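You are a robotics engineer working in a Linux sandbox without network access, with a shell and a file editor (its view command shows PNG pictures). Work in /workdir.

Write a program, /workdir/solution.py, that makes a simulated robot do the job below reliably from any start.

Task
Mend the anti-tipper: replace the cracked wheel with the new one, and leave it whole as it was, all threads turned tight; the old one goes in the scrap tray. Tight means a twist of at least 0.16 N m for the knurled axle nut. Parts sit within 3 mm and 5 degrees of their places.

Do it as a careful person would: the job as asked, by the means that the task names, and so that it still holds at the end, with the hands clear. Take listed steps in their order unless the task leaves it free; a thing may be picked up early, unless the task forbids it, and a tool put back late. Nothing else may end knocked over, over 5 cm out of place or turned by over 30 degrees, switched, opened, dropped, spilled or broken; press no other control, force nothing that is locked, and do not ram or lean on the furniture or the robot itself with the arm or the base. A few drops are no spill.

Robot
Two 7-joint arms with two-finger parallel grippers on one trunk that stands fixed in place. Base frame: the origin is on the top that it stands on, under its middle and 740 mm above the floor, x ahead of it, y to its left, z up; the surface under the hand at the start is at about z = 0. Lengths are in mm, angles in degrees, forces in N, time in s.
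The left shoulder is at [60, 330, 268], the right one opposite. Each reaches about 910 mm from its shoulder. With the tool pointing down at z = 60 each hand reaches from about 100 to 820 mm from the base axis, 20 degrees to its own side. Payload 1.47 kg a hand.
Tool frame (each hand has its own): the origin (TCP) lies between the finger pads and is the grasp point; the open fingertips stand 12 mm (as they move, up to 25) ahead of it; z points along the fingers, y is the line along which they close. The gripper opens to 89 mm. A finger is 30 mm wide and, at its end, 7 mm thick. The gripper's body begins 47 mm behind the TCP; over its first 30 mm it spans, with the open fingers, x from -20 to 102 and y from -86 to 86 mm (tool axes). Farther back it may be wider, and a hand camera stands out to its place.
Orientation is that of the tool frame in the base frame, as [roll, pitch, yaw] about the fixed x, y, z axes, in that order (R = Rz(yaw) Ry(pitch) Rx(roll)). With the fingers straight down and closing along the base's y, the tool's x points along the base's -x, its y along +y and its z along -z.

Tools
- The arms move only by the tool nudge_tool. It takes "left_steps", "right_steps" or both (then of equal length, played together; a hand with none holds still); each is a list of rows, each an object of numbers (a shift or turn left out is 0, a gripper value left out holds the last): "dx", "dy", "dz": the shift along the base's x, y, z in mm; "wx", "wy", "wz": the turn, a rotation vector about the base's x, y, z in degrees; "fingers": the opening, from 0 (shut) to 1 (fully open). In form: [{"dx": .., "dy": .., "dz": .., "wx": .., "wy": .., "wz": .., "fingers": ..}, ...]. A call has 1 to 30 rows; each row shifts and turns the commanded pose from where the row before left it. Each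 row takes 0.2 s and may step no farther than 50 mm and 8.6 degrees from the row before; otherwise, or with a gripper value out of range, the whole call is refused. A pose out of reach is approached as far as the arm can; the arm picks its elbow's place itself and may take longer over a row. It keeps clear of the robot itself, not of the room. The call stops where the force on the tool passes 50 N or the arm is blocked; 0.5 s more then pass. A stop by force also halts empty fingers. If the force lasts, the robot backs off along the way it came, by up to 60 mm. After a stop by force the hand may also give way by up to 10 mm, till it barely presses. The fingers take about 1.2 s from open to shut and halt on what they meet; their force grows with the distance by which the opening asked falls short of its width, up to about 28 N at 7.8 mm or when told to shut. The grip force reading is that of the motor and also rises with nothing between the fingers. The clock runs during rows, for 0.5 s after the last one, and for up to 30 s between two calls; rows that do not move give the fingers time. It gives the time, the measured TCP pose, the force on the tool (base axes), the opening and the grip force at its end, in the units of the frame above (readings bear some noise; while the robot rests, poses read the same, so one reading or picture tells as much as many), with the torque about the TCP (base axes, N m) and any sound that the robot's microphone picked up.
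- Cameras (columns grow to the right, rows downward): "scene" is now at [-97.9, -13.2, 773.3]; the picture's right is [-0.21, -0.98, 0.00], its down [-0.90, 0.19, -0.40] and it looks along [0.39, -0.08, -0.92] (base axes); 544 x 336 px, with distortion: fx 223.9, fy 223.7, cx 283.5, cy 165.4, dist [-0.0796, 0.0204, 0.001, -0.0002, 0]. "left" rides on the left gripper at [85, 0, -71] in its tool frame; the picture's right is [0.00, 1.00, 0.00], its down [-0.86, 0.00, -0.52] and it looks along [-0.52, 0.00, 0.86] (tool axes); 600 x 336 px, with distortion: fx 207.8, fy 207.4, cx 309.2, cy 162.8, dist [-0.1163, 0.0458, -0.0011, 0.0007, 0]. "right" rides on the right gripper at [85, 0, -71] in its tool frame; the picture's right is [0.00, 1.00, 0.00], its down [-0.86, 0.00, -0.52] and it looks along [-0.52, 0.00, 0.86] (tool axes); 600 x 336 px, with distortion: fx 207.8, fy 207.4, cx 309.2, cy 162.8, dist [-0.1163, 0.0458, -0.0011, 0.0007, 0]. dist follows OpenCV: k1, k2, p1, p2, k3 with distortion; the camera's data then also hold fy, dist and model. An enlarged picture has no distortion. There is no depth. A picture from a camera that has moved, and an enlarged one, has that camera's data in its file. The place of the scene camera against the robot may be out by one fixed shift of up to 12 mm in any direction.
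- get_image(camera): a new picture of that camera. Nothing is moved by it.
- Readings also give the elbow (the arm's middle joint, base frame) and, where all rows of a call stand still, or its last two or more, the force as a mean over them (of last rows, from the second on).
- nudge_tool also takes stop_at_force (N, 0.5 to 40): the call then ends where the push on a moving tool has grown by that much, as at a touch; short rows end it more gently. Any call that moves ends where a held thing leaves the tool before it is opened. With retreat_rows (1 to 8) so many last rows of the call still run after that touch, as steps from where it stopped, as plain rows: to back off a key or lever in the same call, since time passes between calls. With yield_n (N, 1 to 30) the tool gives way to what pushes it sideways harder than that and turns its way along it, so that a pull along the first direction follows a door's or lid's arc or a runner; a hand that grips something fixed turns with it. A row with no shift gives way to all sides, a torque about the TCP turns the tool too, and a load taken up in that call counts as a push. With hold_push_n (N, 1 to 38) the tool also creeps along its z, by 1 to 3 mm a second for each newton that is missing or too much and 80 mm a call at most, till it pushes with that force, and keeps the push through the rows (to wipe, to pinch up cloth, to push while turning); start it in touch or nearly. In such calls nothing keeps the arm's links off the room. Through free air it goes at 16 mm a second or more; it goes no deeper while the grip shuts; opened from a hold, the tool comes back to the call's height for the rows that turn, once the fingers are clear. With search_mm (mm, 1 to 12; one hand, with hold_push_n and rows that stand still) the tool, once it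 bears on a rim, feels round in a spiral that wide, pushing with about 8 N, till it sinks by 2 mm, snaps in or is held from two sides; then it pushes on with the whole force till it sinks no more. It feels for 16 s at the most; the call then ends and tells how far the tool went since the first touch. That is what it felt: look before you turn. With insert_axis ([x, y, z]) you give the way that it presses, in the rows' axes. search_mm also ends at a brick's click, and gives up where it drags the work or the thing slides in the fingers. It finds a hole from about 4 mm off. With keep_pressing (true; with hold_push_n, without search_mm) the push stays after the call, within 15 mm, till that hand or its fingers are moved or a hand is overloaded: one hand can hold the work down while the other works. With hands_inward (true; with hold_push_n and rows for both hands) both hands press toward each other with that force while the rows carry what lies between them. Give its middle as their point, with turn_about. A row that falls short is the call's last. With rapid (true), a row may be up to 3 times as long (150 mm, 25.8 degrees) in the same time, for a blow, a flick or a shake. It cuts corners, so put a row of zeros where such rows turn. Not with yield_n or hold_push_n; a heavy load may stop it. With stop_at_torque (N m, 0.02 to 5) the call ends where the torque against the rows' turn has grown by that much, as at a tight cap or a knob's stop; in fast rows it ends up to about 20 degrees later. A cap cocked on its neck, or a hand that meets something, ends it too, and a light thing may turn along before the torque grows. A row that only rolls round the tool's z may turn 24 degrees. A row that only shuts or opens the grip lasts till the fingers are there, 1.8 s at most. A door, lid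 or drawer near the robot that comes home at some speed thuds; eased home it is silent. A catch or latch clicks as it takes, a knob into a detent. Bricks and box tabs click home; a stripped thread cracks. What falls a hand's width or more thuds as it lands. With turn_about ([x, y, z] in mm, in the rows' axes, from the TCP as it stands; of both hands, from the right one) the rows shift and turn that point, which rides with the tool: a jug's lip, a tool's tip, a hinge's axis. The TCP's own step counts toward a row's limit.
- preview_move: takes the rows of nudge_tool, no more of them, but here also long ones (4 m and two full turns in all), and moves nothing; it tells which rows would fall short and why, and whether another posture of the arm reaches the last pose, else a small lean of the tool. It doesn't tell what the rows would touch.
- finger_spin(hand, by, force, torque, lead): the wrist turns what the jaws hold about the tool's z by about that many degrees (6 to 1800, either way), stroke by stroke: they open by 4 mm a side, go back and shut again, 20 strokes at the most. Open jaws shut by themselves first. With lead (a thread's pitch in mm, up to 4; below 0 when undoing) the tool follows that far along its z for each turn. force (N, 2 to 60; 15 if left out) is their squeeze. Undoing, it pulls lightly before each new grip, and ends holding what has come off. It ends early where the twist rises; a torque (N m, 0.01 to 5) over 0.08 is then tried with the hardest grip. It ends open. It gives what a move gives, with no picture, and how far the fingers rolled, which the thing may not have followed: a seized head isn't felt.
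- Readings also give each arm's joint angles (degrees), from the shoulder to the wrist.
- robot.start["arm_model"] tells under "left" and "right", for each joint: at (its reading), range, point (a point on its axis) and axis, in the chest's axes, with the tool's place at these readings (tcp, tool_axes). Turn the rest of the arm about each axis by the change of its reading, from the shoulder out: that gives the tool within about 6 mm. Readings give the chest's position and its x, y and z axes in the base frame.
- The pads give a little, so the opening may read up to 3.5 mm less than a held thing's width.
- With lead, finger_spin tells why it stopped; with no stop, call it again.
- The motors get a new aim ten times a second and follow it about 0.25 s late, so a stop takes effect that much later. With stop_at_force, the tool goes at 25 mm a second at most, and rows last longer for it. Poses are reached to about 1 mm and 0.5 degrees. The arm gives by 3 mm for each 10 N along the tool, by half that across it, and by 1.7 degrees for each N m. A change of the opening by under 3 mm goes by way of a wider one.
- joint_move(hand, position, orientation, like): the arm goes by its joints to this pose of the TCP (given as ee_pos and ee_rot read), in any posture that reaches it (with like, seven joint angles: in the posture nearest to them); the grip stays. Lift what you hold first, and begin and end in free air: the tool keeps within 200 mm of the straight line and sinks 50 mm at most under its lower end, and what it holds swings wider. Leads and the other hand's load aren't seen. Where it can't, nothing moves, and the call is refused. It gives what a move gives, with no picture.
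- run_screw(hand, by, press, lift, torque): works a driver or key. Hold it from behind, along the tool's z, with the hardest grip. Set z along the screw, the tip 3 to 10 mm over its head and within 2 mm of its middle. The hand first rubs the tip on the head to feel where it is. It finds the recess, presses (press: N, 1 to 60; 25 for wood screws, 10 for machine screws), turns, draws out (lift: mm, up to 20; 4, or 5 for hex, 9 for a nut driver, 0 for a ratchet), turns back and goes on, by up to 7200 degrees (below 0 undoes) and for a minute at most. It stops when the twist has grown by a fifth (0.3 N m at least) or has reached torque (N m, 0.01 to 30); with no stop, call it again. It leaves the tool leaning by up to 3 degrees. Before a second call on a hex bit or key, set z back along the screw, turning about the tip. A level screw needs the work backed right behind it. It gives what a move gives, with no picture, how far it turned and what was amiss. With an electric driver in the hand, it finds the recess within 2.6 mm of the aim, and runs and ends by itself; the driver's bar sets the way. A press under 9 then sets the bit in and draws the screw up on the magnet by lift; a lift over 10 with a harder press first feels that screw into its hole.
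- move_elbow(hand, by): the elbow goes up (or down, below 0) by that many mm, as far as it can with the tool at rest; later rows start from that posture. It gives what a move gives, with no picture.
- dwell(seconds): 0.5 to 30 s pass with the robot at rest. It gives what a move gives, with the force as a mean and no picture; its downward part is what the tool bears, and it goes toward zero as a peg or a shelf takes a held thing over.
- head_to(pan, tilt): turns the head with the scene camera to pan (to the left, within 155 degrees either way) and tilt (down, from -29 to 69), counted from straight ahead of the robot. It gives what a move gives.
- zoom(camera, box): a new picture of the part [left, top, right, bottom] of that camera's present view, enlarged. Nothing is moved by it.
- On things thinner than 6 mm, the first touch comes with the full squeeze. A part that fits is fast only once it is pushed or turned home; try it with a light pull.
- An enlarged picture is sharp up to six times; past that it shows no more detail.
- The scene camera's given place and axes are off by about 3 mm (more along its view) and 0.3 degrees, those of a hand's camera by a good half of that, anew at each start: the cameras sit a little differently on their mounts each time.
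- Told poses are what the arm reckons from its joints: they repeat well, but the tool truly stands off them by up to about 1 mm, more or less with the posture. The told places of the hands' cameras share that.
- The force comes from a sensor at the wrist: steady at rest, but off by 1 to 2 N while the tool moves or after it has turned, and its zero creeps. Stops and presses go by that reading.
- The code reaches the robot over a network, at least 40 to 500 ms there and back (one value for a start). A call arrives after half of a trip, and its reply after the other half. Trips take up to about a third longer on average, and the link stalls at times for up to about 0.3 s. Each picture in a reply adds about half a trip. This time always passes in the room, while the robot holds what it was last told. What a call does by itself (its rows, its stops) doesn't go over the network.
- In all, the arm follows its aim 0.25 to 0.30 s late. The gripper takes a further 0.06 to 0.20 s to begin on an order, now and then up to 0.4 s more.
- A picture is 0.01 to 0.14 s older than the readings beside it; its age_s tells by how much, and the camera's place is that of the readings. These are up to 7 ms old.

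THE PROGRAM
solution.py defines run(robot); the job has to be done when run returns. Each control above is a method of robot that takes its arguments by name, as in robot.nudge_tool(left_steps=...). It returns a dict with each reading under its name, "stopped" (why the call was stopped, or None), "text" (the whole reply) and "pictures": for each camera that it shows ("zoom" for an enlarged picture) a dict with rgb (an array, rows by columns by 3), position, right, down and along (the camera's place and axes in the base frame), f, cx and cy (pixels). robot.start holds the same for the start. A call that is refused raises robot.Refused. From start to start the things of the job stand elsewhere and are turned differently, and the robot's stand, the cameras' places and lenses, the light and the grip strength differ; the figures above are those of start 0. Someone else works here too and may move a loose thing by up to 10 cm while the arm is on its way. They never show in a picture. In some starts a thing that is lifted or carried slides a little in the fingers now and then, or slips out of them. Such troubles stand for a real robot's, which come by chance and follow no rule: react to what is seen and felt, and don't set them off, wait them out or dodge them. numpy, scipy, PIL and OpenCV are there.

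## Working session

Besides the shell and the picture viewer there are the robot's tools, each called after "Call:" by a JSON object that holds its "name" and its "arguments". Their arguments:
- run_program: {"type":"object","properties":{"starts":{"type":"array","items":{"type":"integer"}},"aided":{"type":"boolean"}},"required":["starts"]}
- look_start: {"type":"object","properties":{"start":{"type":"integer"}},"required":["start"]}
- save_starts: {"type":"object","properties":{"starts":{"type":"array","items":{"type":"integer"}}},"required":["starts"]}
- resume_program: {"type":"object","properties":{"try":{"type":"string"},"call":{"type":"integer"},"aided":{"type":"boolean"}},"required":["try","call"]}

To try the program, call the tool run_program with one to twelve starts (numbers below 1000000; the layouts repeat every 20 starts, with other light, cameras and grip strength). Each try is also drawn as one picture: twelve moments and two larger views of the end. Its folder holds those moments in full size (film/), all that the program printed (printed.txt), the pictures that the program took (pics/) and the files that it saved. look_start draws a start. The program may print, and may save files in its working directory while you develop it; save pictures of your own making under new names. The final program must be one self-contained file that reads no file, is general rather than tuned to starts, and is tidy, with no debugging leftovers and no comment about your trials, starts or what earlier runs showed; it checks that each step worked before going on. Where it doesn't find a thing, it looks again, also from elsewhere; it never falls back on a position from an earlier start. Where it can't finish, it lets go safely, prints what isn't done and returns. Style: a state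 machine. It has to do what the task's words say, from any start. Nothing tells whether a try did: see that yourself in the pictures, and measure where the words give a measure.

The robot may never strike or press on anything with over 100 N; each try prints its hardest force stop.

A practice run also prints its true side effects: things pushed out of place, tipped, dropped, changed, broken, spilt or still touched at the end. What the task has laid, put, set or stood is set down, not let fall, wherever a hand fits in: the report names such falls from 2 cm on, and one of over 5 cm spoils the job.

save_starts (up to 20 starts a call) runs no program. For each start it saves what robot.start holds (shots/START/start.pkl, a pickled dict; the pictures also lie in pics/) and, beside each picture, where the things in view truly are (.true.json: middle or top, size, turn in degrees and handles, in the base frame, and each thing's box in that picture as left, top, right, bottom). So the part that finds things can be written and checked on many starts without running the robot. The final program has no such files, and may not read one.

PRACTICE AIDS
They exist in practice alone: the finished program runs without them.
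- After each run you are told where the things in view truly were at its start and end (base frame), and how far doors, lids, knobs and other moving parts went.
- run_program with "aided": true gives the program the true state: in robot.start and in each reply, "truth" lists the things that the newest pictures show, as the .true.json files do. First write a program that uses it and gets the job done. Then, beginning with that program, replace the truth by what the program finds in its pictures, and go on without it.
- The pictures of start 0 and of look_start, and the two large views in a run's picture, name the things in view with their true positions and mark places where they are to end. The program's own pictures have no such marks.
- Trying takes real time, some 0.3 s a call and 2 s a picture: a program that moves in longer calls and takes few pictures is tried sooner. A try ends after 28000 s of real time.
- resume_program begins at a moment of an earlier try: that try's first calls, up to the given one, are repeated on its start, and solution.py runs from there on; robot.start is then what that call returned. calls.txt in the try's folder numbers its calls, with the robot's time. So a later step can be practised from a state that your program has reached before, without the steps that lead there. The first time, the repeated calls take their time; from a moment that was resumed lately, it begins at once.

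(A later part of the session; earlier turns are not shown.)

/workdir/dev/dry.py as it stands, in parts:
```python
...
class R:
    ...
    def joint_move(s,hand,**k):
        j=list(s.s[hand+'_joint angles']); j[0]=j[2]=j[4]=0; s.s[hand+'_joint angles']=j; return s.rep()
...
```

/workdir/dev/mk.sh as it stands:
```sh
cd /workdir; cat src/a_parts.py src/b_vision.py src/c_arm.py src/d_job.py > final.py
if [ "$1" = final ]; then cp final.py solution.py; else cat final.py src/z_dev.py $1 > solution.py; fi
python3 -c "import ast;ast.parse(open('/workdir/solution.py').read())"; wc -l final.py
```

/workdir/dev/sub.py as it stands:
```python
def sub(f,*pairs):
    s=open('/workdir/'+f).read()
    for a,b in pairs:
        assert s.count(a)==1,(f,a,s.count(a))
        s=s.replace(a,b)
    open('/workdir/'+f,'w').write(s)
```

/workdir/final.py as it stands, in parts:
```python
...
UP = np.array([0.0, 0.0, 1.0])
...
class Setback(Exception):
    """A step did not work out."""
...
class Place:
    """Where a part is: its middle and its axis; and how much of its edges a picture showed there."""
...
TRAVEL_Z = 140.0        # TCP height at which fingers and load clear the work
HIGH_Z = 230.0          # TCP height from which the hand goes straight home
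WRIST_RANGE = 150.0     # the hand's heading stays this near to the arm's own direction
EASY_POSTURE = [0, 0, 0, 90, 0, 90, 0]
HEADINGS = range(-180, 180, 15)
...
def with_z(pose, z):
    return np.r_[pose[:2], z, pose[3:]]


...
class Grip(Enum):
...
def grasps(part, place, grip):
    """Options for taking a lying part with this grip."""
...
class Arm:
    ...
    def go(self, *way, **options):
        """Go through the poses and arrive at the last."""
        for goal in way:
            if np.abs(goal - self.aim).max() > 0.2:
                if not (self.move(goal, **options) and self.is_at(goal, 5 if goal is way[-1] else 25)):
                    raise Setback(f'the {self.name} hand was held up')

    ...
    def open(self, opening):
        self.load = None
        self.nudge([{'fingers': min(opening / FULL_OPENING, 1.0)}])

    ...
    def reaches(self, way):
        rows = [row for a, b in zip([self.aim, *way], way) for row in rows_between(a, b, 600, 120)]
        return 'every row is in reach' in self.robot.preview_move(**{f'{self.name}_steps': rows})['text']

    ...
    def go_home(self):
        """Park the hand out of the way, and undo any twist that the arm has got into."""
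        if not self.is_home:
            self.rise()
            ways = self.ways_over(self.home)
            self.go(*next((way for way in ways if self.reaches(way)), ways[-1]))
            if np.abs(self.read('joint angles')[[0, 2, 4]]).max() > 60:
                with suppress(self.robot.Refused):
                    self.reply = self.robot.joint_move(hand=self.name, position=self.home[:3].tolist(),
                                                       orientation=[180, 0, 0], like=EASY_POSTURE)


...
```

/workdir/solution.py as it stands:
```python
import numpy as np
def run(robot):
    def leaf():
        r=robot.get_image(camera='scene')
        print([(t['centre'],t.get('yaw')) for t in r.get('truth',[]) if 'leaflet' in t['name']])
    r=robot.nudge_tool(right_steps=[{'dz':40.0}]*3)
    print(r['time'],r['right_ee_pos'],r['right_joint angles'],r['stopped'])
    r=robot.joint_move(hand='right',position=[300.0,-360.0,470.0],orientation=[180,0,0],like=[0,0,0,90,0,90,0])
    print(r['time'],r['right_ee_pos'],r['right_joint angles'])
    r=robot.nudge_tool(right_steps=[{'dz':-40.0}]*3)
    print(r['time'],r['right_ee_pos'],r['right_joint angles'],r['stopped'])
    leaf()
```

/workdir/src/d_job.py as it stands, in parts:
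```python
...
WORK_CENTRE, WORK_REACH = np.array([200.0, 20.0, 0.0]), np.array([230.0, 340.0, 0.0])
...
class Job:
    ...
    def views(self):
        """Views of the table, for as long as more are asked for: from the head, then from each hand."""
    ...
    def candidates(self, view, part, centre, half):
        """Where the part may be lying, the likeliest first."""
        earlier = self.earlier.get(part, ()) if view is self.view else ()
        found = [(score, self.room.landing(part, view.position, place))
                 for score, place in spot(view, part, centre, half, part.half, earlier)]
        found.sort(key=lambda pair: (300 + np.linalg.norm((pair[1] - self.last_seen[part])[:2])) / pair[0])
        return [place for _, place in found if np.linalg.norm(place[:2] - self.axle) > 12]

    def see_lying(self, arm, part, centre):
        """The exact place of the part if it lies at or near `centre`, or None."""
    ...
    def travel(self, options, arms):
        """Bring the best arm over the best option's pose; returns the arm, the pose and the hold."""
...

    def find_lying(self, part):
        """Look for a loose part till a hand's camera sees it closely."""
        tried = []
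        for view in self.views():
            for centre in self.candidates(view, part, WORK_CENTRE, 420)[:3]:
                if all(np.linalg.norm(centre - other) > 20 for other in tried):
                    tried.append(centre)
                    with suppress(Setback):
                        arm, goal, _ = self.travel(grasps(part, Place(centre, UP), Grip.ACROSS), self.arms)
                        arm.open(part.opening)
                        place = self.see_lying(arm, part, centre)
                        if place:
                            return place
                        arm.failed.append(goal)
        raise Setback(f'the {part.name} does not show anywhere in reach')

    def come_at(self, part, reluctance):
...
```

```bash
cd /workdir && cp -r src src_v4 && cat dev/sub.py && python3 - <<'E'
import sys; sys.path.insert(0,'dev')
from sub import sub
sub('src/c_arm.py',
("""HIGH_Z = 230.0          # TCP height from which the hand goes straight home
""","""HIGH_Z = 230.0          # TCP height from which the hand goes straight home
SWING_Z = 470.0         # TCP height at which the arm may swing into another posture
"""),
('''        """Park the hand out of the way, and undo any twist that the arm has got into."""
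''','''        """Park the hand out of the way."""
'''),
("""                with suppress(self.robot.Refused):
                    self.reply = self.robot.joint_move(hand=self.name, position=self.home[:3].tolist(),
                                                       orientation=[180, 0, 0], like=EASY_POSTURE)
""",'''                self.unwind()

    def unwind(self):
        """From home, swing the arm out of a twisted posture."""
        with suppress(Setback, self.robot.Refused):
            self.go(with_z(self.home, SWING_Z))
            self.reply = self.robot.joint_move(hand=self.name, position=self.aim[:3].tolist(),
                                               orientation=[180, 0, 0], like=EASY_POSTURE)
        self.go(self.home)
'''))
sub('src/d_job.py',
('''    def find_lying(self, part):
        """Look for a loose part till a hand's camera sees it closely."""
        tried = []
        for view in self.views():
            for centre in self.candidates(view, part, WORK_CENTRE, 420)[:3]:
                if all(np.linalg.norm(centre - other) > 20 for other in tried):
                    tried.append(centre)
                    with suppress(Setback):
                        arm, goal, _ = self.travel(grasps(part, Place(centre, UP), Grip.ACROSS), self.arms)
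                        arm.open(part.opening)
                        place = self.see_lying(arm, part, centre)
                        if place:
                            return place
                        arm.failed.append(goal)
        raise Setback(f'the {part.name} does not show anywhere in reach')
''','''    def visit(self, part, centre, sides):
        """The exact place of the part if a hand's camera sees it near `centre` from one of so many sides, or None."""
        for _ in range(sides):
            with suppress(Setback):
                arm, goal, _ = self.travel(grasps(part, Place(centre, UP), Grip.ACROSS), self.arms)
                arm.open(part.opening)
                place = self.see_lying(arm, part, centre)
                if place:
                    return place
                arm.failed.append(goal)
        return None

    def find_lying(self, part):
        """Look for a loose part till a hand's camera sees it closely."""
        tried = []
        for view in self.views():
            for centre in self.candidates(view, part, WORK_CENTRE, 420)[:3]:
                if all(np.linalg.norm(centre - other) > 20 for other in tried):
                    place = self.visit(part, centre, sides=1 if tried else 2)
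                    if place:
                        return place
                    tried.append(centre)
        raise Setback(f'the {part.name} does not show anywhere in reach')
'''))
E
sh dev/mk.sh && python3 dev/dry.py 2>&1 | tail -8; awk 'length>120' final.py; python3 -m pyflakes final.py 2>&1 | head; python3 -m pycodestyle --max-line-length=120 final.py 2>&1 | head
```

```text
def sub(f,*pairs):
    s=open('/workdir/'+f).read()
    for a,b in pairs:
        assert s.count(a)==1,(f,a,s.count(a))
        s=s.replace(a,b)
    open('/workdir/'+f,'w').write(s)
1407 final.py
While trying to tighten the nut: the nut took only 0.00 N m.
While trying to tighten the nut: the nut took only 0.00 N m.
The nut is tight: 0.30 N m.
The anti-tipper is mended.
Wed Dec 23 18:54:24 2026    /tmp/prof

         12883454 function calls (12875009 primitive calls) in 61.296 seconds
python3.13: No module named pyflakes
python3.13: No module named pycodestyle
```

```bash
cd /workdir && sh dev/mk.sh final && tail -5 solution.py && grep -n "open(\|truth\|pickle\|json" solution.py | grep -v "arm.open\|self.open\|def open"
```

```text
1407 final.py
        print('Not done:', '; '.join(state.value for state in left_over))


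def run(robot):
    Job(robot).run()
```

Call:
{"name": "run_program", "arguments": {"starts": [72,73,74,75,76,77,78,79,80,81,82,83]}}

```text
start 72: the program ran to its end; ended at 871 s after 327 calls; force stops 0; side effects: none; picture: runs/041_start72/film.png
truly, at the start (base frame, mm): new wheel middle [123.0, -52.0, 11.0], turned 104.0 degrees; knurled axle nut middle [200.0, 50.0, 74.0], turned -90.0 degrees; axle cap middle [200.0, 50.0, 89.0], turned -90.0 degrees; cracked wheel middle [200.0, 50.0, 55.0], turned -90.0 degrees; scrap tray top [239.0, 142.0, 4.0], turned 50.0 degrees; safety goggles middle [490.0, 380.0, 37.0], turned -96.0 degrees; angle bracket middle [385.0, 370.0, 30.0], turned -65.0 degrees; wheel leaflet middle [508.0, 26.0, 133.0], turned -96.0 degrees; scrap tray middle [239.0, 142.0, 15.0], turned 50.0 degrees; masking tape middle [490.0, -290.0, 13.0], turned -90.0 degrees; box of wood screws middle [615.0, 370.0, 26.0], turned -85.0 degrees; marker pen middle [385.0, -340.0, 9.0], turned -82.0 degrees; glue bottle middle [480.0, 550.0, 88.0], turned -80.0 degrees; sanding block middle [380.0, 520.0, 15.0], turned -78.0 degrees; tape measure middle [620.0, -280.0, 33.0], turned -70.0 degrees; duct tape middle [600.0, 530.0, 24.0], turned -90.0 degrees
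truly, at the end (base frame, mm): new wheel middle [200.0, 50.0, 55.0], turned 59.0 degrees; knurled axle nut middle [200.0, 50.0, 74.0], turned -135.0 degrees; axle cap middle [200.0, 50.0, 89.0], turned -91.0 degrees; cracked wheel middle [239.0, 141.0, 15.0], turned -90.0 degrees; scrap tray top [239.0, 142.0, 4.0], turned 50.0 degrees; angle bracket middle [385.0, 370.0, 30.0], turned -65.0 degrees; safety goggles middle [490.0, 380.0, 37.0], turned -96.0 degrees; marker pen middle [385.0, -340.0, 9.0], turned -82.0 degrees; nail brush middle [380.0, -490.0, 17.0], turned -100.0 degrees; sanding block middle [380.0, 520.0, 15.0], turned -78.0 degrees; glue bottle middle [480.0, 550.0, 88.0], turned -80.0 degrees; masking tape middle [490.0, -290.0, 13.0], turned -90.0 degrees; spring clamp middle [502.0, -459.0, 12.0], turned -85.0 degrees; scrap tray middle [239.0, 142.0, 15.0], turned 50.0 degrees; oil can middle [600.0, -459.0, 93.0], turned -75.0 degrees
The nut is tight: 0.40 N m.
The anti-tipper is mended.

start 73: the program ran to its end; ended at 1026 s after 418 calls; force stops 1, the hardest at 50 N; side effects: none; picture: runs/041_start73/film.png
truly, at the start (base frame, mm): new wheel middle [162.0, -68.0, 11.0], turned 168.0 degrees; knurled axle nut middle [250.0, -100.0, 74.0], turned -90.0 degrees; axle cap middle [250.0, -100.0, 89.0], turned -90.0 degrees; cracked wheel middle [250.0, -100.0, 55.0], turned -90.0 degrees; scrap tray top [331.0, -95.0, 4.0], turned 78.0 degrees; wheel leaflet middle [534.0, -120.0, 133.0], turned -85.0 degrees; marker pen middle [435.0, -490.0, 9.0], turned -82.0 degrees; masking tape middle [540.0, -440.0, 13.0], turned -90.0 degrees; scrap tray middle [331.0, -95.0, 15.0], turned 78.0 degrees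; nail brush middle [430.0, -640.0, 17.0], turned -100.0 degrees; spring clamp middle [552.0, -609.0, 12.0], turned -85.0 degrees; tape measure middle [670.0, -430.0, 33.0], turned -70.0 degrees; oil can middle [650.0, -609.0, 93.0], turned -75.0 degrees; angle bracket middle [435.0, 220.0, 30.0], turned -65.0 degrees; safety goggles middle [540.0, 230.0, 37.0], turned -96.0 degrees
truly, at the end (base frame, mm): new wheel middle [250.0, -100.0, 55.0], turned 168.0 degrees; knurled axle nut middle [250.0, -100.0, 74.0], turned 167.0 degrees; axle cap middle [250.0, -100.0, 89.0], turned -90.0 degrees; cracked wheel middle [330.0, -94.0, 15.0], turned -120.0 degrees; scrap tray top [331.0, -95.0, 4.0], turned 78.0 degrees; sanding block middle [430.0, 370.0, 15.0], turned -78.0 degrees; glue bottle middle [530.0, 400.0, 88.0], turned -80.0 degrees; angle bracket middle [435.0, 220.0, 30.0], turned -65.0 degrees; marker pen middle [435.0, -490.0, 9.0], turned -82.0 degrees; safety goggles middle [540.0, 230.0, 37.0], turned -96.0 degrees; masking tape middle [540.0, -440.0, 13.0], turned -90.0 degrees; wheel leaflet middle [534.0, -120.0, 133.0], turned -85.0 degrees; scrap tray middle [331.0, -95.0, 15.0], turned 78.0 degrees
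While trying to put on the new wheel: the right hand was held up.
While trying to put on the new wheel: the right hand was held up.
While trying to put on the new wheel: the right hand was held up.
The nut is tight: 0.41 N m.
The anti-tipper is mended.

start 74: the program ran to its end; ended at 1015 s after 310 calls; force stops 0; side effects: none; picture: runs/041_start74/film.png
truly, at the start (base frame, mm): new wheel middle [130.0, 10.0, 11.0], turned 149.0 degrees; knurled axle nut middle [150.0, -50.0, 74.0], turned -90.0 degrees; axle cap middle [150.0, -50.0, 89.0], turned -90.0 degrees; cracked wheel middle [150.0, -50.0, 55.0], turned -90.0 degrees; scrap tray top [69.0, 146.0, 4.0], turned -97.0 degrees; tape measure middle [570.0, -380.0, 33.0], turned -70.0 degrees; masking tape middle [440.0, -390.0, 13.0], turned -90.0 degrees; oil can middle [550.0, -559.0, 93.0], turned -75.0 degrees; spring clamp middle [452.0, -559.0, 12.0], turned -85.0 degrees; wheel leaflet middle [401.0, -72.0, 133.0], turned -90.0 degrees; marker pen middle [335.0, -440.0, 9.0], turned -82.0 degrees; nail brush middle [330.0, -590.0, 17.0], turned -100.0 degrees; safety goggles middle [440.0, 280.0, 37.0], turned -96.0 degrees; angle bracket middle [335.0, 270.0, 30.0], turned -65.0 degrees; box of wood screws middle [565.0, 270.0, 26.0], turned -85.0 degrees
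truly, at the end (base frame, mm): new wheel middle [150.0, -50.0, 55.0], turned 165.0 degrees; knurled axle nut middle [150.0, -50.0, 74.0], turned -122.0 degrees; axle cap middle [150.0, -50.0, 89.0], turned 106.0 degrees; cracked wheel middle [68.0, 145.0, 15.0], turned -60.0 degrees; scrap tray top [69.0, 146.0, 4.0], turned -97.0 degrees; glue bottle middle [430.0, 450.0, 88.0], turned -80.0 degrees; safety goggles middle [440.0, 280.0, 37.0], turned -96.0 degrees; sanding block middle [330.0, 420.0, 15.0], turned -78.0 degrees; angle bracket middle [335.0, 270.0, 30.0], turned -65.0 degrees; marker pen middle [335.0, -440.0, 9.0], turned -82.0 degrees; masking tape middle [440.0, -390.0, 13.0], turned -90.0 degrees; nail brush middle [330.0, -590.0, 17.0], turned -100.0 degrees; wheel leaflet middle [401.0, -72.0, 133.0], turned -90.0 degrees; duct tape middle [550.0, 430.0, 24.0], turned -90.0 degrees; tape measure middle [570.0, -380.0, 33.0], turned -70.0 degrees; spring clamp middle [452.0, -559.0, 12.0], turned -85.0 degrees
The nut is tight: 0.37 N m.
The anti-tipper is mended.

start 75: the program ran to its end; ended at 785 s after 302 calls; force stops 0; side effects: none; picture: runs/041_start75/film.png
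truly, at the start (base frame, mm): new wheel middle [103.0, -30.0, 11.0], turned 160.0 degrees; knurled axle nut middle [150.0, -100.0, 74.0], turned -90.0 degrees; axle cap middle [150.0, -100.0, 89.0], turned -90.0 degrees; cracked wheel middle [150.0, -100.0, 55.0], turned -90.0 degrees; scrap tray top [93.0, 166.0, 4.0], turned -99.0 degrees; wheel leaflet middle [393.0, -125.0, 133.0], turned -92.0 degrees; masking tape middle [440.0, -440.0, 13.0], turned -90.0 degrees; tape measure middle [570.0, -430.0, 33.0], turned -70.0 degrees; marker pen middle [335.0, -490.0, 9.0], turned -82.0 degrees; spring clamp middle [452.0, -609.0, 12.0], turned -85.0 degrees; oil can middle [550.0, -610.0, 93.0], turned -75.0 degrees; nail brush middle [330.0, -640.0, 17.0], turned -100.0 degrees; safety goggles middle [440.0, 230.0, 37.0], turned -96.0 degrees
truly, at the end (base frame, mm): new wheel middle [150.0, -100.0, 55.0], turned -109.0 degrees; knurled axle nut middle [150.0, -100.0, 74.0], turned -90.0 degrees; axle cap middle [150.0, -100.0, 89.0], turned -89.0 degrees; cracked wheel middle [91.0, 166.0, 15.0], turned -135.0 degrees; scrap tray top [93.0, 166.0, 4.0], turned -99.0 degrees; glue bottle middle [430.0, 400.0, 88.0], turned -80.0 degrees; sanding block middle [330.0, 370.0, 15.0], turned -78.0 degrees; safety goggles middle [440.0, 230.0, 37.0], turned -96.0 degrees; angle bracket middle [335.0, 220.0, 30.0], turned -65.0 degrees; wheel leaflet middle [393.0, -125.0, 133.0], turned -92.0 degrees; marker pen middle [335.0, -490.0, 9.0], turned -82.0 degrees; masking tape middle [440.0, -440.0, 13.0], turned -90.0 degrees; duct tape middle [550.0, 380.0, 24.0], turned -90.0 degrees; tape measure middle [570.0, -430.0, 33.0], turned -70.0 degrees; nail brush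 middle [330.0, -640.0, 17.0], turned -100.0 degrees; scrap tray middle [93.0, 166.0, 15.0], turned -99.0 degrees
The nut is tight: 0.43 N m.
The anti-tipper is mended.

start 76: the program ran to its end; ended at 813 s after 291 calls; force stops 0; side effects: none; picture: runs/041_start76/film.png
truly, at the start (base frame, mm): new wheel middle [226.0, -153.0, 11.0], turned 22.0 degrees; knurled axle nut middle [150.0, 0.0, 74.0], turned -90.0 degrees; axle cap middle [150.0, 0.0, 89.0], turned -90.0 degrees; cracked wheel middle [150.0, 0.0, 55.0], turned -90.0 degrees; scrap tray top [143.0, 140.0, 4.0], turned 102.0 degrees; wheel leaflet middle [454.0, -10.0, 133.0], turned -79.0 degrees; masking tape middle [440.0, -340.0, 13.0], turned -90.0 degrees; marker pen middle [335.0, -390.0, 9.0], turned -82.0 degrees; tape measure middle [570.0, -330.0, 33.0], turned -70.0 degrees; scrap tray middle [143.0, 140.0, 15.0], turned 102.0 degrees; spring clamp middle [452.0, -509.0, 12.0], turned -85.0 degrees; nail brush middle [330.0, -540.0, 17.0], turned -100.0 degrees; oil can middle [550.0, -509.0, 93.0], turned -75.0 degrees
truly, at the end (base frame, mm): new wheel middle [150.0, 0.0, 55.0], turned 67.0 degrees; knurled axle nut middle [150.0, 0.0, 74.0], turned -105.0 degrees; axle cap middle [150.0, 0.0, 89.0], turned -105.0 degrees; cracked wheel middle [142.0, 141.0, 15.0], turned -90.0 degrees; scrap tray top [143.0, 140.0, 4.0], turned 102.0 degrees; safety goggles middle [440.0, 330.0, 37.0], turned -96.0 degrees; angle bracket middle [335.0, 320.0, 30.0], turned -65.0 degrees; glue bottle middle [430.0, 500.0, 88.0], turned -80.0 degrees; marker pen middle [335.0, -390.0, 9.0], turned -82.0 degrees; sanding block middle [330.0, 470.0, 15.0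], turned -78.0 degrees; masking tape middle [440.0, -340.0, 13.0], turned -90.0 degrees; nail brush middle [330.0, -540.0, 17.0], turned -100.0 degrees; spring clamp middle [452.0, -509.0, 12.0], turned -85.0 degrees; tape measure middle [570.0, -330.0, 33.0], turned -70.0 degrees; duct tape middle [550.0, 480.0, 24.0], turned -90.0 degrees; box of wood screws middle [565.0, 320.0, 26.0], turned -85.0 degrees
The nut is tight: 0.31 N m.
The anti-tipper is mended.

start 77: the program ran to its end; ended at 843 s after 297 calls; force stops 0; side effects: none; picture: runs/041_start77/film.png
truly, at the start (base frame, mm): new wheel middle [331.0, -54.0, 11.0], turned 78.0 degrees; knurled axle nut middle [200.0, -50.0, 74.0], turned -90.0 degrees; axle cap middle [200.0, -50.0, 89.0], turned -90.0 degrees; cracked wheel middle [200.0, -50.0, 55.0], turned -90.0 degrees; scrap tray top [105.0, 166.0, 4.0], turned -82.0 degrees; wheel leaflet middle [494.0, -90.0, 133.0], turned -94.0 degrees; safety goggles middle [490.0, 280.0, 37.0], turned -96.0 degrees; angle bracket middle [385.0, 270.0, 30.0], turned -65.0 degrees; masking tape middle [490.0, -390.0, 13.0], turned -90.0 degrees; scrap tray middle [105.0, 166.0, 15.0], turned -82.0 degrees; box of wood screws middle [615.0, 270.0, 26.0], turned -85.0 degrees; marker pen middle [385.0, -440.0, 9.0], turned -82.0 degrees; tape measure middle [620.0, -380.0, 33.0], turned -70.0 degrees; sanding block middle [380.0, 420.0, 15.0], turned -78.0 degrees; glue bottle middle [480.0, 450.0, 88.0], turned -80.0 degrees
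truly, at the end (base frame, mm): new wheel middle [200.0, -50.0, 55.0], turned 3.0 degrees; knurled axle nut middle [200.0, -50.0, 74.0], turned 165.0 degrees; axle cap middle [200.0, -50.0, 89.0], turned -75.0 degrees; cracked wheel middle [103.0, 166.0, 15.0], turned -45.0 degrees; scrap tray top [105.0, 166.0, 4.0], turned -82.0 degrees; sanding block middle [380.0, 420.0, 15.0], turned -78.0 degrees; glue bottle middle [480.0, 450.0, 88.0], turned -80.0 degrees; angle bracket middle [385.0, 270.0, 30.0], turned -65.0 degrees; safety goggles middle [490.0, 280.0, 37.0], turned -96.0 degrees; marker pen middle [385.0, -440.0, 9.0], turned -82.0 degrees; masking tape middle [490.0, -390.0, 13.0], turned -90.0 degrees; nail brush middle [380.0, -590.0, 17.0], turned -100.0 degrees; wheel leaflet middle [494.0, -90.0, 133.0], turned -94.0 degrees; scrap tray middle [105.0, 166.0, 15.0], turned -82.0 degrees; spring clamp middle [502.0, -559.0, 12.0], turned -85.0 degrees; duct tape middle [600.0, 430.0, 24.0], turned -90.0 degrees
The nut is tight: 0.35 N m.
The anti-tipper is mended.

start 78: the program ran to its end; ended at 833 s after 296 calls; force stops 0; side effects: none; picture: runs/041_start78/film.png
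truly, at the start (base frame, mm): new wheel middle [130.0, 14.0, 11.0], turned 82.0 degrees; knurled axle nut middle [250.0, -50.0, 74.0], turned -90.0 degrees; axle cap middle [250.0, -50.0, 89.0], turned -90.0 degrees; cracked wheel middle [250.0, -50.0, 55.0], turned -90.0 degrees; scrap tray top [274.0, 160.0, 4.0], turned -80.0 degrees; wheel leaflet middle [498.0, -66.0, 133.0], turned -82.0 degrees; masking tape middle [540.0, -390.0, 13.0], turned -90.0 degrees; marker pen middle [435.0, -440.0, 9.0], turned -82.0 degrees; scrap tray middle [274.0, 160.0, 15.0], turned -80.0 degrees; angle bracket middle [435.0, 270.0, 30.0], turned -65.0 degrees; safety goggles middle [540.0, 280.0, 37.0], turned -96.0 degrees; tape measure middle [670.0, -380.0, 33.0], turned -70.0 degrees; nail brush middle [430.0, -590.0, 17.0], turned -100.0 degrees; spring clamp middle [552.0, -559.0, 12.0], turned -85.0 degrees
truly, at the end (base frame, mm): new wheel middle [250.0, -50.0, 55.0], turned 158.0 degrees; knurled axle nut middle [250.0, -50.0, 74.0], turned -53.0 degrees; axle cap middle [250.0, -50.0, 89.0], turned -45.0 degrees; cracked wheel middle [276.0, 161.0, 15.0], turned -105.0 degrees; scrap tray top [274.0, 160.0, 4.0], turned -80.0 degrees; sanding block middle [430.0, 420.0, 15.0], turned -78.0 degrees; angle bracket middle [435.0, 270.0, 30.0], turned -65.0 degrees; marker pen middle [435.0, -440.0, 9.0], turned -82.0 degrees; glue bottle middle [530.0, 450.0, 88.0], turned -80.0 degrees; safety goggles middle [540.0, 280.0, 37.0], turned -96.0 degrees; scrap tray middle [274.0, 160.0, 15.0], turned -80.0 degrees; masking tape middle [540.0, -390.0, 13.0], turned -90.0 degrees; nail brush middle [430.0, -590.0, 17.0], turned -100.0 degrees; wheel leaflet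 middle [498.0, -66.0, 133.0], turned -82.0 degrees
The nut is tight: 0.40 N m.
The anti-tipper is mended.

start 79: the program ran to its end; ended at 819 s after 291 calls; force stops 0; side effects: none; picture: runs/041_start79/film.png
truly, at the start (base frame, mm): new wheel middle [320.0, 185.0, 11.0], turned 44.0 degrees; knurled axle nut middle [250.0, 100.0, 74.0], turned -90.0 degrees; axle cap middle [250.0, 100.0, 89.0], turned -90.0 degrees; cracked wheel middle [250.0, 100.0, 55.0], turned -90.0 degrees; scrap tray top [140.0, 123.0, 4.0], turned -111.0 degrees; wheel leaflet middle [521.0, 97.0, 133.0], turned -90.0 degrees; sanding block middle [430.0, 570.0, 15.0], turned -78.0 degrees; glue bottle middle [530.0, 600.0, 88.0], turned -80.0 degrees; masking tape middle [540.0, -240.0, 13.0], turned -90.0 degrees; tape measure middle [670.0, -230.0, 33.0], turned -70.0 degrees; marker pen middle [435.0, -290.0, 9.0], turned -82.0 degrees; angle bracket middle [435.0, 420.0, 30.0], turned -65.0 degrees
truly, at the end (base frame, mm): new wheel middle [250.0, 100.0, 55.0], turned -91.0 degrees; knurled axle nut middle [250.0, 100.0, 74.0], turned 120.0 degrees; axle cap middle [250.0, 100.0, 89.0], turned -136.0 degrees; cracked wheel middle [140.0, 125.0, 15.0], turned -75.0 degrees; scrap tray top [140.0, 123.0, 4.0], turned -111.0 degrees; nail brush middle [430.0, -440.0, 17.0], turned -100.0 degrees; angle bracket middle [435.0, 420.0, 30.0], turned -65.0 degrees; marker pen middle [435.0, -290.0, 9.0], turned -82.0 degrees; safety goggles middle [540.0, 430.0, 37.0], turned -96.0 degrees; sanding block middle [430.0, 570.0, 15.0], turned -78.0 degrees; spring clamp middle [552.0, -409.0, 12.0], turned -85.0 degrees; masking tape middle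 [540.0, -240.0, 13.0], turned -90.0 degrees; wheel leaflet middle [521.0, 97.0, 133.0], turned -90.0 degrees; glue bottle middle [530.0, 600.0, 88.0], turned -80.0 degrees; scrap tray middle [140.0, 123.0, 15.0], turned -111.0 degrees
The nut is tight: 0.39 N m.
The anti-tipper is mended.

start 80: the program ran to its end; ended at 990 s after 334 calls; force stops 0; side effects: none; picture: runs/041_start80/film.png
truly, at the start (base frame, mm): new wheel middle [271.0, -8.0, 11.0], turned 129.0 degrees; knurled axle nut middle [250.0, -100.0, 74.0], turned -90.0 degrees; axle cap middle [250.0, -100.0, 89.0], turned -90.0 degrees; cracked wheel middle [250.0, -100.0, 55.0], turned -90.0 degrees; scrap tray top [233.0, 183.0, 4.0], turned -69.0 degrees; wheel leaflet middle [518.0, -142.0, 133.0], turned -82.0 degrees; safety goggles middle [540.0, 230.0, 37.0], turned -96.0 degrees; angle bracket middle [435.0, 220.0, 30.0], turned -65.0 degrees; scrap tray middle [233.0, 183.0, 15.0], turned -69.0 degrees
truly, at the end (base frame, mm): new wheel middle [250.0, -100.0, 55.0], turned -109.0 degrees; knurled axle nut middle [250.0, -100.0, 74.0], turned 61.0 degrees; axle cap middle [250.0, -100.0, 89.0], turned -75.0 degrees; cracked wheel middle [231.0, 184.0, 15.0], turned -90.0 degrees; scrap tray top [233.0, 183.0, 4.0], turned -69.0 degrees; sanding block middle [430.0, 370.0, 15.0], turned -78.0 degrees; glue bottle middle [530.0, 400.0, 88.0], turned -80.0 degrees; angle bracket middle [435.0, 220.0, 30.0], turned -65.0 degrees; marker pen middle [435.0, -490.0, 9.0], turned -82.0 degrees; scrap tray middle [233.0, 183.0, 15.0], turned -69.0 degrees; safety goggles middle [540.0, 230.0, 37.0], turned -96.0 degrees; wheel leaflet middle [518.0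, -142.0, 133.0], turned -82.0 degrees; masking tape middle [540.0, -440.0, 13.0], turned -90.0 degrees
While trying to put on the new wheel: the new wheel has left the fingers.
The nut is tight: 0.26 N m.
The anti-tipper is mended.

start 81: the program ran to its end; ended at 849 s after 280 calls; force stops 0; side effects: none; picture: runs/041_start81/film.png
truly, at the start (base frame, mm): new wheel middle [76.0, -117.0, 11.0], turned 59.0 degrees; knurled axle nut middle [200.0, -100.0, 74.0], turned -90.0 degrees; axle cap middle [200.0, -100.0, 89.0], turned -90.0 degrees; cracked wheel middle [200.0, -100.0, 55.0], turned -90.0 degrees; scrap tray top [163.0, 34.0, 4.0], turned -8.0 degrees; wheel leaflet middle [506.0, -122.0, 133.0], turned -78.0 degrees; marker pen middle [385.0, -490.0, 9.0], turned -82.0 degrees; scrap tray middle [163.0, 34.0, 15.0], turned -8.0 degrees; safety goggles middle [490.0, 230.0, 37.0], turned -96.0 degrees; nail brush middle [380.0, -640.0, 17.0], turned -100.0 degrees; angle bracket middle [385.0, 220.0, 30.0], turned -65.0 degrees; masking tape middle [490.0, -440.0, 13.0], turned -90.0 degrees; spring clamp middle [502.0, -609.0, 12.0], turned -85.0 degrees
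truly, at the end (base frame, mm): new wheel middle [200.0, -100.0, 55.0], turned 120.0 degrees; knurled axle nut middle [200.0, -100.0, 74.0], turned -122.0 degrees; axle cap middle [200.0, -100.0, 89.0], turned -90.0 degrees; cracked wheel middle [162.0, 33.0, 15.0], turned -90.0 degrees; scrap tray top [163.0, 34.0, 4.0], turned -8.0 degrees; glue bottle middle [480.0, 400.0, 88.0], turned -80.0 degrees; sanding block middle [380.0, 370.0, 15.0], turned -78.0 degrees; angle bracket middle [385.0, 220.0, 30.0], turned -65.0 degrees; safety goggles middle [490.0, 230.0, 37.0], turned -96.0 degrees; marker pen middle [385.0, -490.0, 9.0], turned -82.0 degrees; masking tape middle [490.0, -440.0, 13.0], turned -90.0 degrees; wheel leaflet middle [506.0, -122.0, 133.0], turned -78.0 degrees; nail brush middle [380.0, -640.0, 17.0], turned -100.0 degrees; duct tape middle [600.0, 380.0, 24.0], turned -90.0 degrees
The nut is tight: 0.38 N m.
The anti-tipper is mended.

start 82: the program ran to its end; ended at 778 s after 291 calls; force stops 0; side effects: none; picture: runs/041_start82/film.png
truly, at the start (base frame, mm): new wheel middle [237.0, -29.0, 11.0], turned -54.0 degrees; knurled axle nut middle [250.0, -100.0, 74.0], turned -90.0 degrees; axle cap middle [250.0, -100.0, 89.0], turned -90.0 degrees; cracked wheel middle [250.0, -100.0, 55.0], turned -90.0 degrees; scrap tray top [147.0, 138.0, 4.0], turned -65.0 degrees; wheel leaflet middle [529.0, -95.0, 133.0], turned -93.0 degrees; safety goggles middle [540.0, 230.0, 37.0], turned -96.0 degrees; angle bracket middle [435.0, 220.0, 30.0], turned -65.0 degrees; marker pen middle [435.0, -490.0, 9.0], turned -82.0 degrees; masking tape middle [540.0, -440.0, 13.0], turned -90.0 degrees; box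 of wood screws middle [665.0, 220.0, 26.0], turned -85.0 degrees; tape measure middle [670.0, -430.0, 33.0], turned -70.0 degrees; glue bottle middle [530.0, 400.0, 88.0], turned -80.0 degrees
truly, at the end (base frame, mm): new wheel middle [250.0, -100.0, 55.0], turned -83.0 degrees; knurled axle nut middle [250.0, -100.0, 74.0], turned 45.0 degrees; axle cap middle [250.0, -100.0, 89.0], turned -90.0 degrees; cracked wheel middle [146.0, 139.0, 15.0], turned -90.0 degrees; scrap tray top [147.0, 138.0, 4.0], turned -65.0 degrees; sanding block middle [430.0, 370.0, 15.0], turned -78.0 degrees; glue bottle middle [530.0, 400.0, 88.0], turned -80.0 degrees; angle bracket middle [435.0, 220.0, 30.0], turned -65.0 degrees; marker pen middle [435.0, -490.0, 9.0], turned -82.0 degrees; safety goggles middle [540.0, 230.0, 37.0], turned -96.0 degrees; masking tape middle [540.0, -440.0, 13.0], turned -90.0 degrees; scrap tray middle [147.0, 138.0, 15.0], turned -65.0 degrees; wheel leaflet middle [529.0, -95.0, 133.0], turned -93.0 degrees
The nut is tight: 0.37 N m.
The anti-tipper is mended.

start 83: the program ran to its end; ended at 820 s after 295 calls; force stops 0; side effects: none; picture: runs/041_start83/film.png
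truly, at the start (base frame, mm): new wheel middle [128.0, -51.0, 11.0], turned 126.0 degrees; knurled axle nut middle [250.0, -100.0, 74.0], turned -90.0 degrees; axle cap middle [250.0, -100.0, 89.0], turned -90.0 degrees; cracked wheel middle [250.0, -100.0, 55.0], turned -90.0 degrees; scrap tray top [294.0, 137.0, 4.0], turned -95.0 degrees; wheel leaflet middle [494.0, -125.0, 133.0], turned -91.0 degrees; masking tape middle [540.0, -440.0, 13.0], turned -90.0 degrees; marker pen middle [435.0, -490.0, 9.0], turned -82.0 degrees; tape measure middle [670.0, -430.0, 33.0], turned -70.0 degrees; safety goggles middle [540.0, 230.0, 37.0], turned -96.0 degrees; scrap tray middle [294.0, 137.0, 15.0], turned -95.0 degrees; angle bracket middle [435.0, 220.0, 30.0], turned -65.0 degrees; spring clamp middle [552.0, -609.0, 12.0], turned -85.0 degrees; box of wood screws middle [665.0, 220.0, 26.0], turned -85.0 degrees; nail brush middle [430.0, -640.0, 17.0], turned -100.0 degrees; oil can middle [650.0, -609.0, 93.0], turned -75.0 degrees
truly, at the end (base frame, mm): new wheel middle [250.0, -100.0, 55.0], turned -158.0 degrees; knurled axle nut middle [250.0, -100.0, 74.0], turned 104.0 degrees; axle cap middle [250.0, -100.0, 89.0], turned -60.0 degrees; cracked wheel middle [296.0, 137.0, 15.0], turned -105.0 degrees; scrap tray top [294.0, 137.0, 4.0], turned -95.0 degrees; sanding block middle [430.0, 370.0, 15.0], turned -78.0 degrees; glue bottle middle [530.0, 400.0, 88.0], turned -80.0 degrees; angle bracket middle [435.0, 220.0, 30.0], turned -65.0 degrees; marker pen middle [435.0, -490.0, 9.0], turned -82.0 degrees; safety goggles middle [540.0, 230.0, 37.0], turned -96.0 degrees; wheel leaflet middle [494.0, -125.0, 133.0], turned -91.0 degrees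; scrap tray middle [294.0, 137.0, 15.0], turned -95.0 degrees; masking tape middle [540.0, -440.0, 13.0], turned -90.0 degrees
The nut is tight: 0.43 N m.
The anti-tipper is mended.
```

View /workdir/runs/041_start73/film.png

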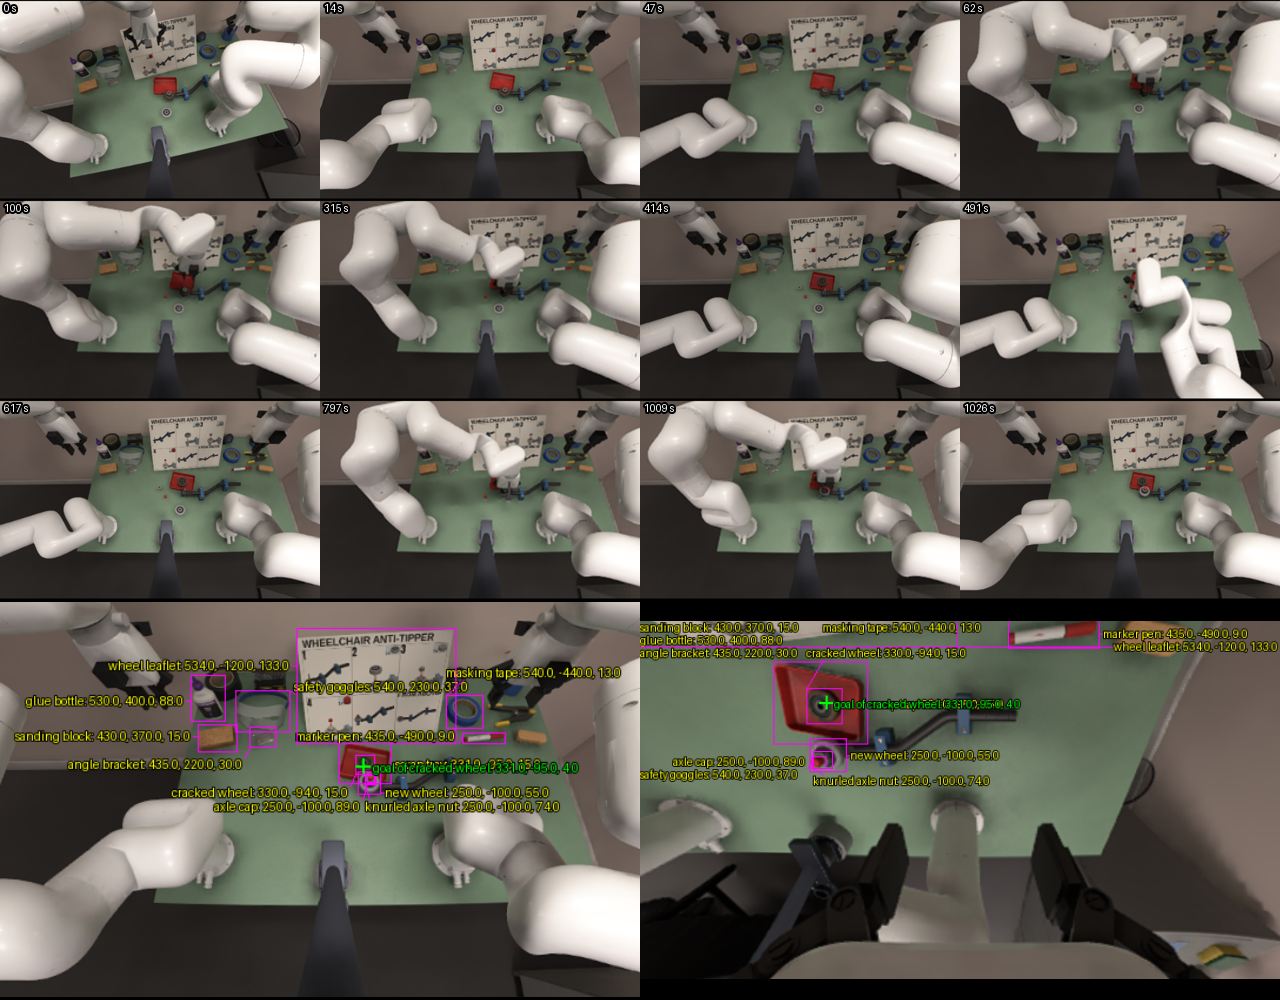

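```bash
cd /workdir; cp solution.py dev/final_041.py; sed -n 135,310p runs/041_start73/calls.txt | cut -c1-100 | sed 's/nudge_tool/N/; s/preview_move/P/; s/get_image/I/; s/ s / /' | tr '\n' ';'; ls runs/041_start73/pics | grep png | tr '\n' ' '
```

```text
135 434.5 P;136 435.5 N;137 436.4 N;138 436.6 I;139 437.1 zoom;140 441.3 P;141 442.2 N;142 446.4 N;143 446.6 I;144 446.9 zoom;145 448.3 N;146 452.6 N;147 452.9 P;148 454.2 N;149 455.1 N;150 455.3 I;151 455.7 zoom;152 456.5 P;153 458.1 N;154 459.0 N;155 459.2 I;156 459.5 zoom;157 460.2 P;158 461.4 N;159 464.3 N;160 464.5 I;161 464.9 zoom;162 470.7 P;163 473.9 N;164 475.0 N;165 476.8 N;166 477.0 I;167 477.6 zoom;168 483.6 P;169 484.6 N;170 485.5 N;171 485.8 I;172 486.2 zoom;173 491.4 P;174 492.3 N;175 496.4 N;176 496.6 I;177 497.0 zoom;178 498.4 N;179 502.7 N;180 502.9 P;181 504.3 N;182 505.2 N;183 505.4 I;184 505.7 zoom;185 506.5 P;186 508.0 N;187 509.0 N;188 509.2 I;189 509.5 zoom;190 510.4 P;191 511.5 N;192 514.3 N;193 515.7 N;194 517.8 joint_move;195 519.2 N;196 519.4 I;197 519.7 zoom;198 527.0 P;199 530.1 N;200 531.3 N;201 532.3 N;202 532.5 I;203 533.1 zoom;204 538.7 P;205 539.6 N;206 540.6 N;207 540.8 I;208 541.3 zoom;209 545.6 P;210 546.6 N;211 550.7 N;212 550.9 I;213 551.2 zoom;214 553.6 N;215 558.9 N;216 559.1 P;217 560.5 N;218 561.4 N;219 561.6 I;220 561.9 zoom;221 562.8 P;222 564.3 N;223 565.3 N;224 565.5 I;225 565.8 zoom;226 566.6 P;227 567.8 N;228 569.9 N;229 570.1 I;230 570.5 zoom;231 576.9 P;232 579.8 N;233 580.9 N;234 581.9 N;235 582.1 I;236 582.6 zoom;237 588.7 P;238 589.7 N;239 590.6 N;240 590.8 I;241 591.4 zoom;242 595.7 P;243 597.6 N;244 600.8 N;245 603.3 N;246 607.6 N;247 612.2 N;248 612.4 P;249 613.5 N;250 616.8 N;251 617.0 I;252 617.4 zoom;253 622.5 P;254 626.0 N;255 627.9 N;256 629.8 N;257 630.0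 I;258 630.5 zoom;259 635.0 P;260 635.9 N;261 636.9 N;262 637.1 I;263 637.6 zoom;264 641.3 P;265 642.2 N;266 646.4 N;267 646.6 I;268 646.9 zoom;269 649.2 N;270 651.3 N;271 656.7 N;272 656.9 P;273 658.8 N;274 659.8 N;275 660.0 I;276 660.3 zoom;277 661.9 N;278 666.5 N;279 673.9 N;280 675.2 N;281 675.4 I;282 675.8 zoom;283 680.0 N;284 680.2 P;285 681.4 N;286 684.1 N;287 684.3 I;288 684.6 zoom;289 689.6 P;290 691.9 N;291 693.0 N;292 694.0 N;293 694.2 I;294 694.7 zoom;295 696.6 P;296 697.5 N;297 698.5 N;298 698.7 I;299 699.2 zoom;300 700.5 P;301 701.4 N;302 705.7 N;303 706.0 I;304 706.3 zoom;305 708.2 N;306 709.8 N;307 715.2 N;308 715.5 P;309 717.8 N;310 718.8 N;000_left.png 000_right.png 000_scene.png 008_scene.png 009_zoom.png 010_scene.png 011_zoom.png 016_left.png 017_zoom.png 021_left.png 022_zoom.png 030_right.png 031_zoom.png 036_right.png 037_zoom.png 042_scene.png 043_zoom.png 044_scene.png 045_zoom.png 053_left.png 055_zoom.png 063_left.png 074_scene.png 075_zoom.png 083_left.png 084_zoom.png 090_left.png 091_zoom.png 096_left.png 097_zoom.png 102_left.png 103_zoom.png 112_left.png 121_scene.png 122_zoom.png 129_right.png 130_zoom.png 138_right.png 148_scene.png 149_zoom.png 150_scene.png 151_zoom.png 156_right.png 157_zoom.png 161_right.png 162_zoom.png 167_right.png 168_zoom.png 174_right.png 175_zoom.png 179_right.png 180_zoom.png 184_scene.png 185_zoom.png 190_right.png 191_zoom.png 195_right.png 196_zoom.png 201_right.png 202_zoom.png 208_right.png 209_zoom.png 213_right.png 214_zoom.png 222_scene.png 223_zoom.png 228_right.png 229_zoom.png 233_right.png 234_zoom.png 239_right.png 240_zoom.png 246_right.png 247_zoom.png 251_right.png 252_zoom.png 256_scene.png 257_zoom.png 262_right.png 263_zoom.png 267_right.png 268_zoom.png 279_scene.png 280_zoom.png 285_right.png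 286_zoom.png 290_right.png 291_zoom.png 295_right.png 296_zoom.png 304_right.png 305_zoom.png 310_right.png 311_zoom.png 316_scene.png 317_zoom.png 322_left.png 323_zoom.png 327_left.png 328_zoom.png 332_left.png 333_zoom.png 340_left.png 341_zoom.png 347_left.png 348_zoom.png 355_left.png 356_zoom.png 361_left.png 362_zoom.png 367_left.png 368_zoom.png 373_left.png 374_zoom.png 378_left.png 379_zoom.png 386_left.png 387_zoom.png 406_scene.png 407_zoom.png 412_left.png 413_zoom.png 417_left.png 418_zoom.png 422_left.png 423_zoom.png 430_left.png 431_zoom.png 436_left.png 437_zoom.png 443_scene.png 444_zoom.png 449_right.png 450_zoom.png 
```

```bash
cd /workdir && sh dev/mk.sh
```

```text
1407 final.py
```

Call:
{"name": "run_program", "arguments": {"starts": [73], "aided": true}}

```text
start 73: the program ran to its end; ended at 1111 s after 427 calls; force stops 0; side effects: none; picture: runs/042_start73/film.png
truly, at the start (base frame, mm): new wheel middle [162.0, -68.0, 11.0], turned 168.0 degrees; knurled axle nut middle [250.0, -100.0, 74.0], turned -90.0 degrees; axle cap middle [250.0, -100.0, 89.0], turned -90.0 degrees; cracked wheel middle [250.0, -100.0, 55.0], turned -90.0 degrees; scrap tray top [331.0, -95.0, 4.0], turned 78.0 degrees; wheel leaflet middle [534.0, -120.0, 133.0], turned -85.0 degrees; marker pen middle [435.0, -490.0, 9.0], turned -82.0 degrees; masking tape middle [540.0, -440.0, 13.0], turned -90.0 degrees; scrap tray middle [331.0, -95.0, 15.0], turned 78.0 degrees; nail brush middle [430.0, -640.0, 17.0], turned -100.0 degrees; spring clamp middle [552.0, -609.0, 12.0], turned -85.0 degrees; tape measure middle [670.0, -430.0, 33.0], turned -70.0 degrees; oil can middle [650.0, -609.0, 93.0], turned -75.0 degrees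; angle bracket middle [435.0, 220.0, 30.0], turned -65.0 degrees; safety goggles middle [540.0, 230.0, 37.0], turned -96.0 degrees
truly, at the end (base frame, mm): new wheel middle [250.0, -100.0, 55.0], turned 139.0 degrees; knurled axle nut middle [250.0, -100.0, 74.0], turned 13.0 degrees; axle cap middle [250.0, -100.0, 89.0], turned -90.0 degrees; cracked wheel middle [329.0, -96.0, 15.0], turned -150.0 degrees; scrap tray top [331.0, -95.0, 4.0], turned 78.0 degrees; sanding block middle [430.0, 370.0, 15.0], turned -78.0 degrees; glue bottle middle [530.0, 400.0, 88.0], turned -80.0 degrees; angle bracket middle [435.0, 220.0, 30.0], turned -65.0 degrees; marker pen middle [435.0, -490.0, 9.0], turned -82.0 degrees; safety goggles middle [540.0, 230.0, 37.0], turned -96.0 degrees; masking tape middle [540.0, -440.0, 13.0], turned -90.0 degrees; wheel leaflet middle [534.0, -120.0, 133.0], turned -85.0 degrees; scrap tray middle [331.0, -95.0, 15.0], turned 78.0 degrees
While trying to put on the new wheel: the right hand was held up.
While trying to put on the new wheel: the right hand was held up.
While trying to put on the new wheel: the right hand was held up.
The nut is tight: 0.38 N m.
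The anti-tipper is mended.
```

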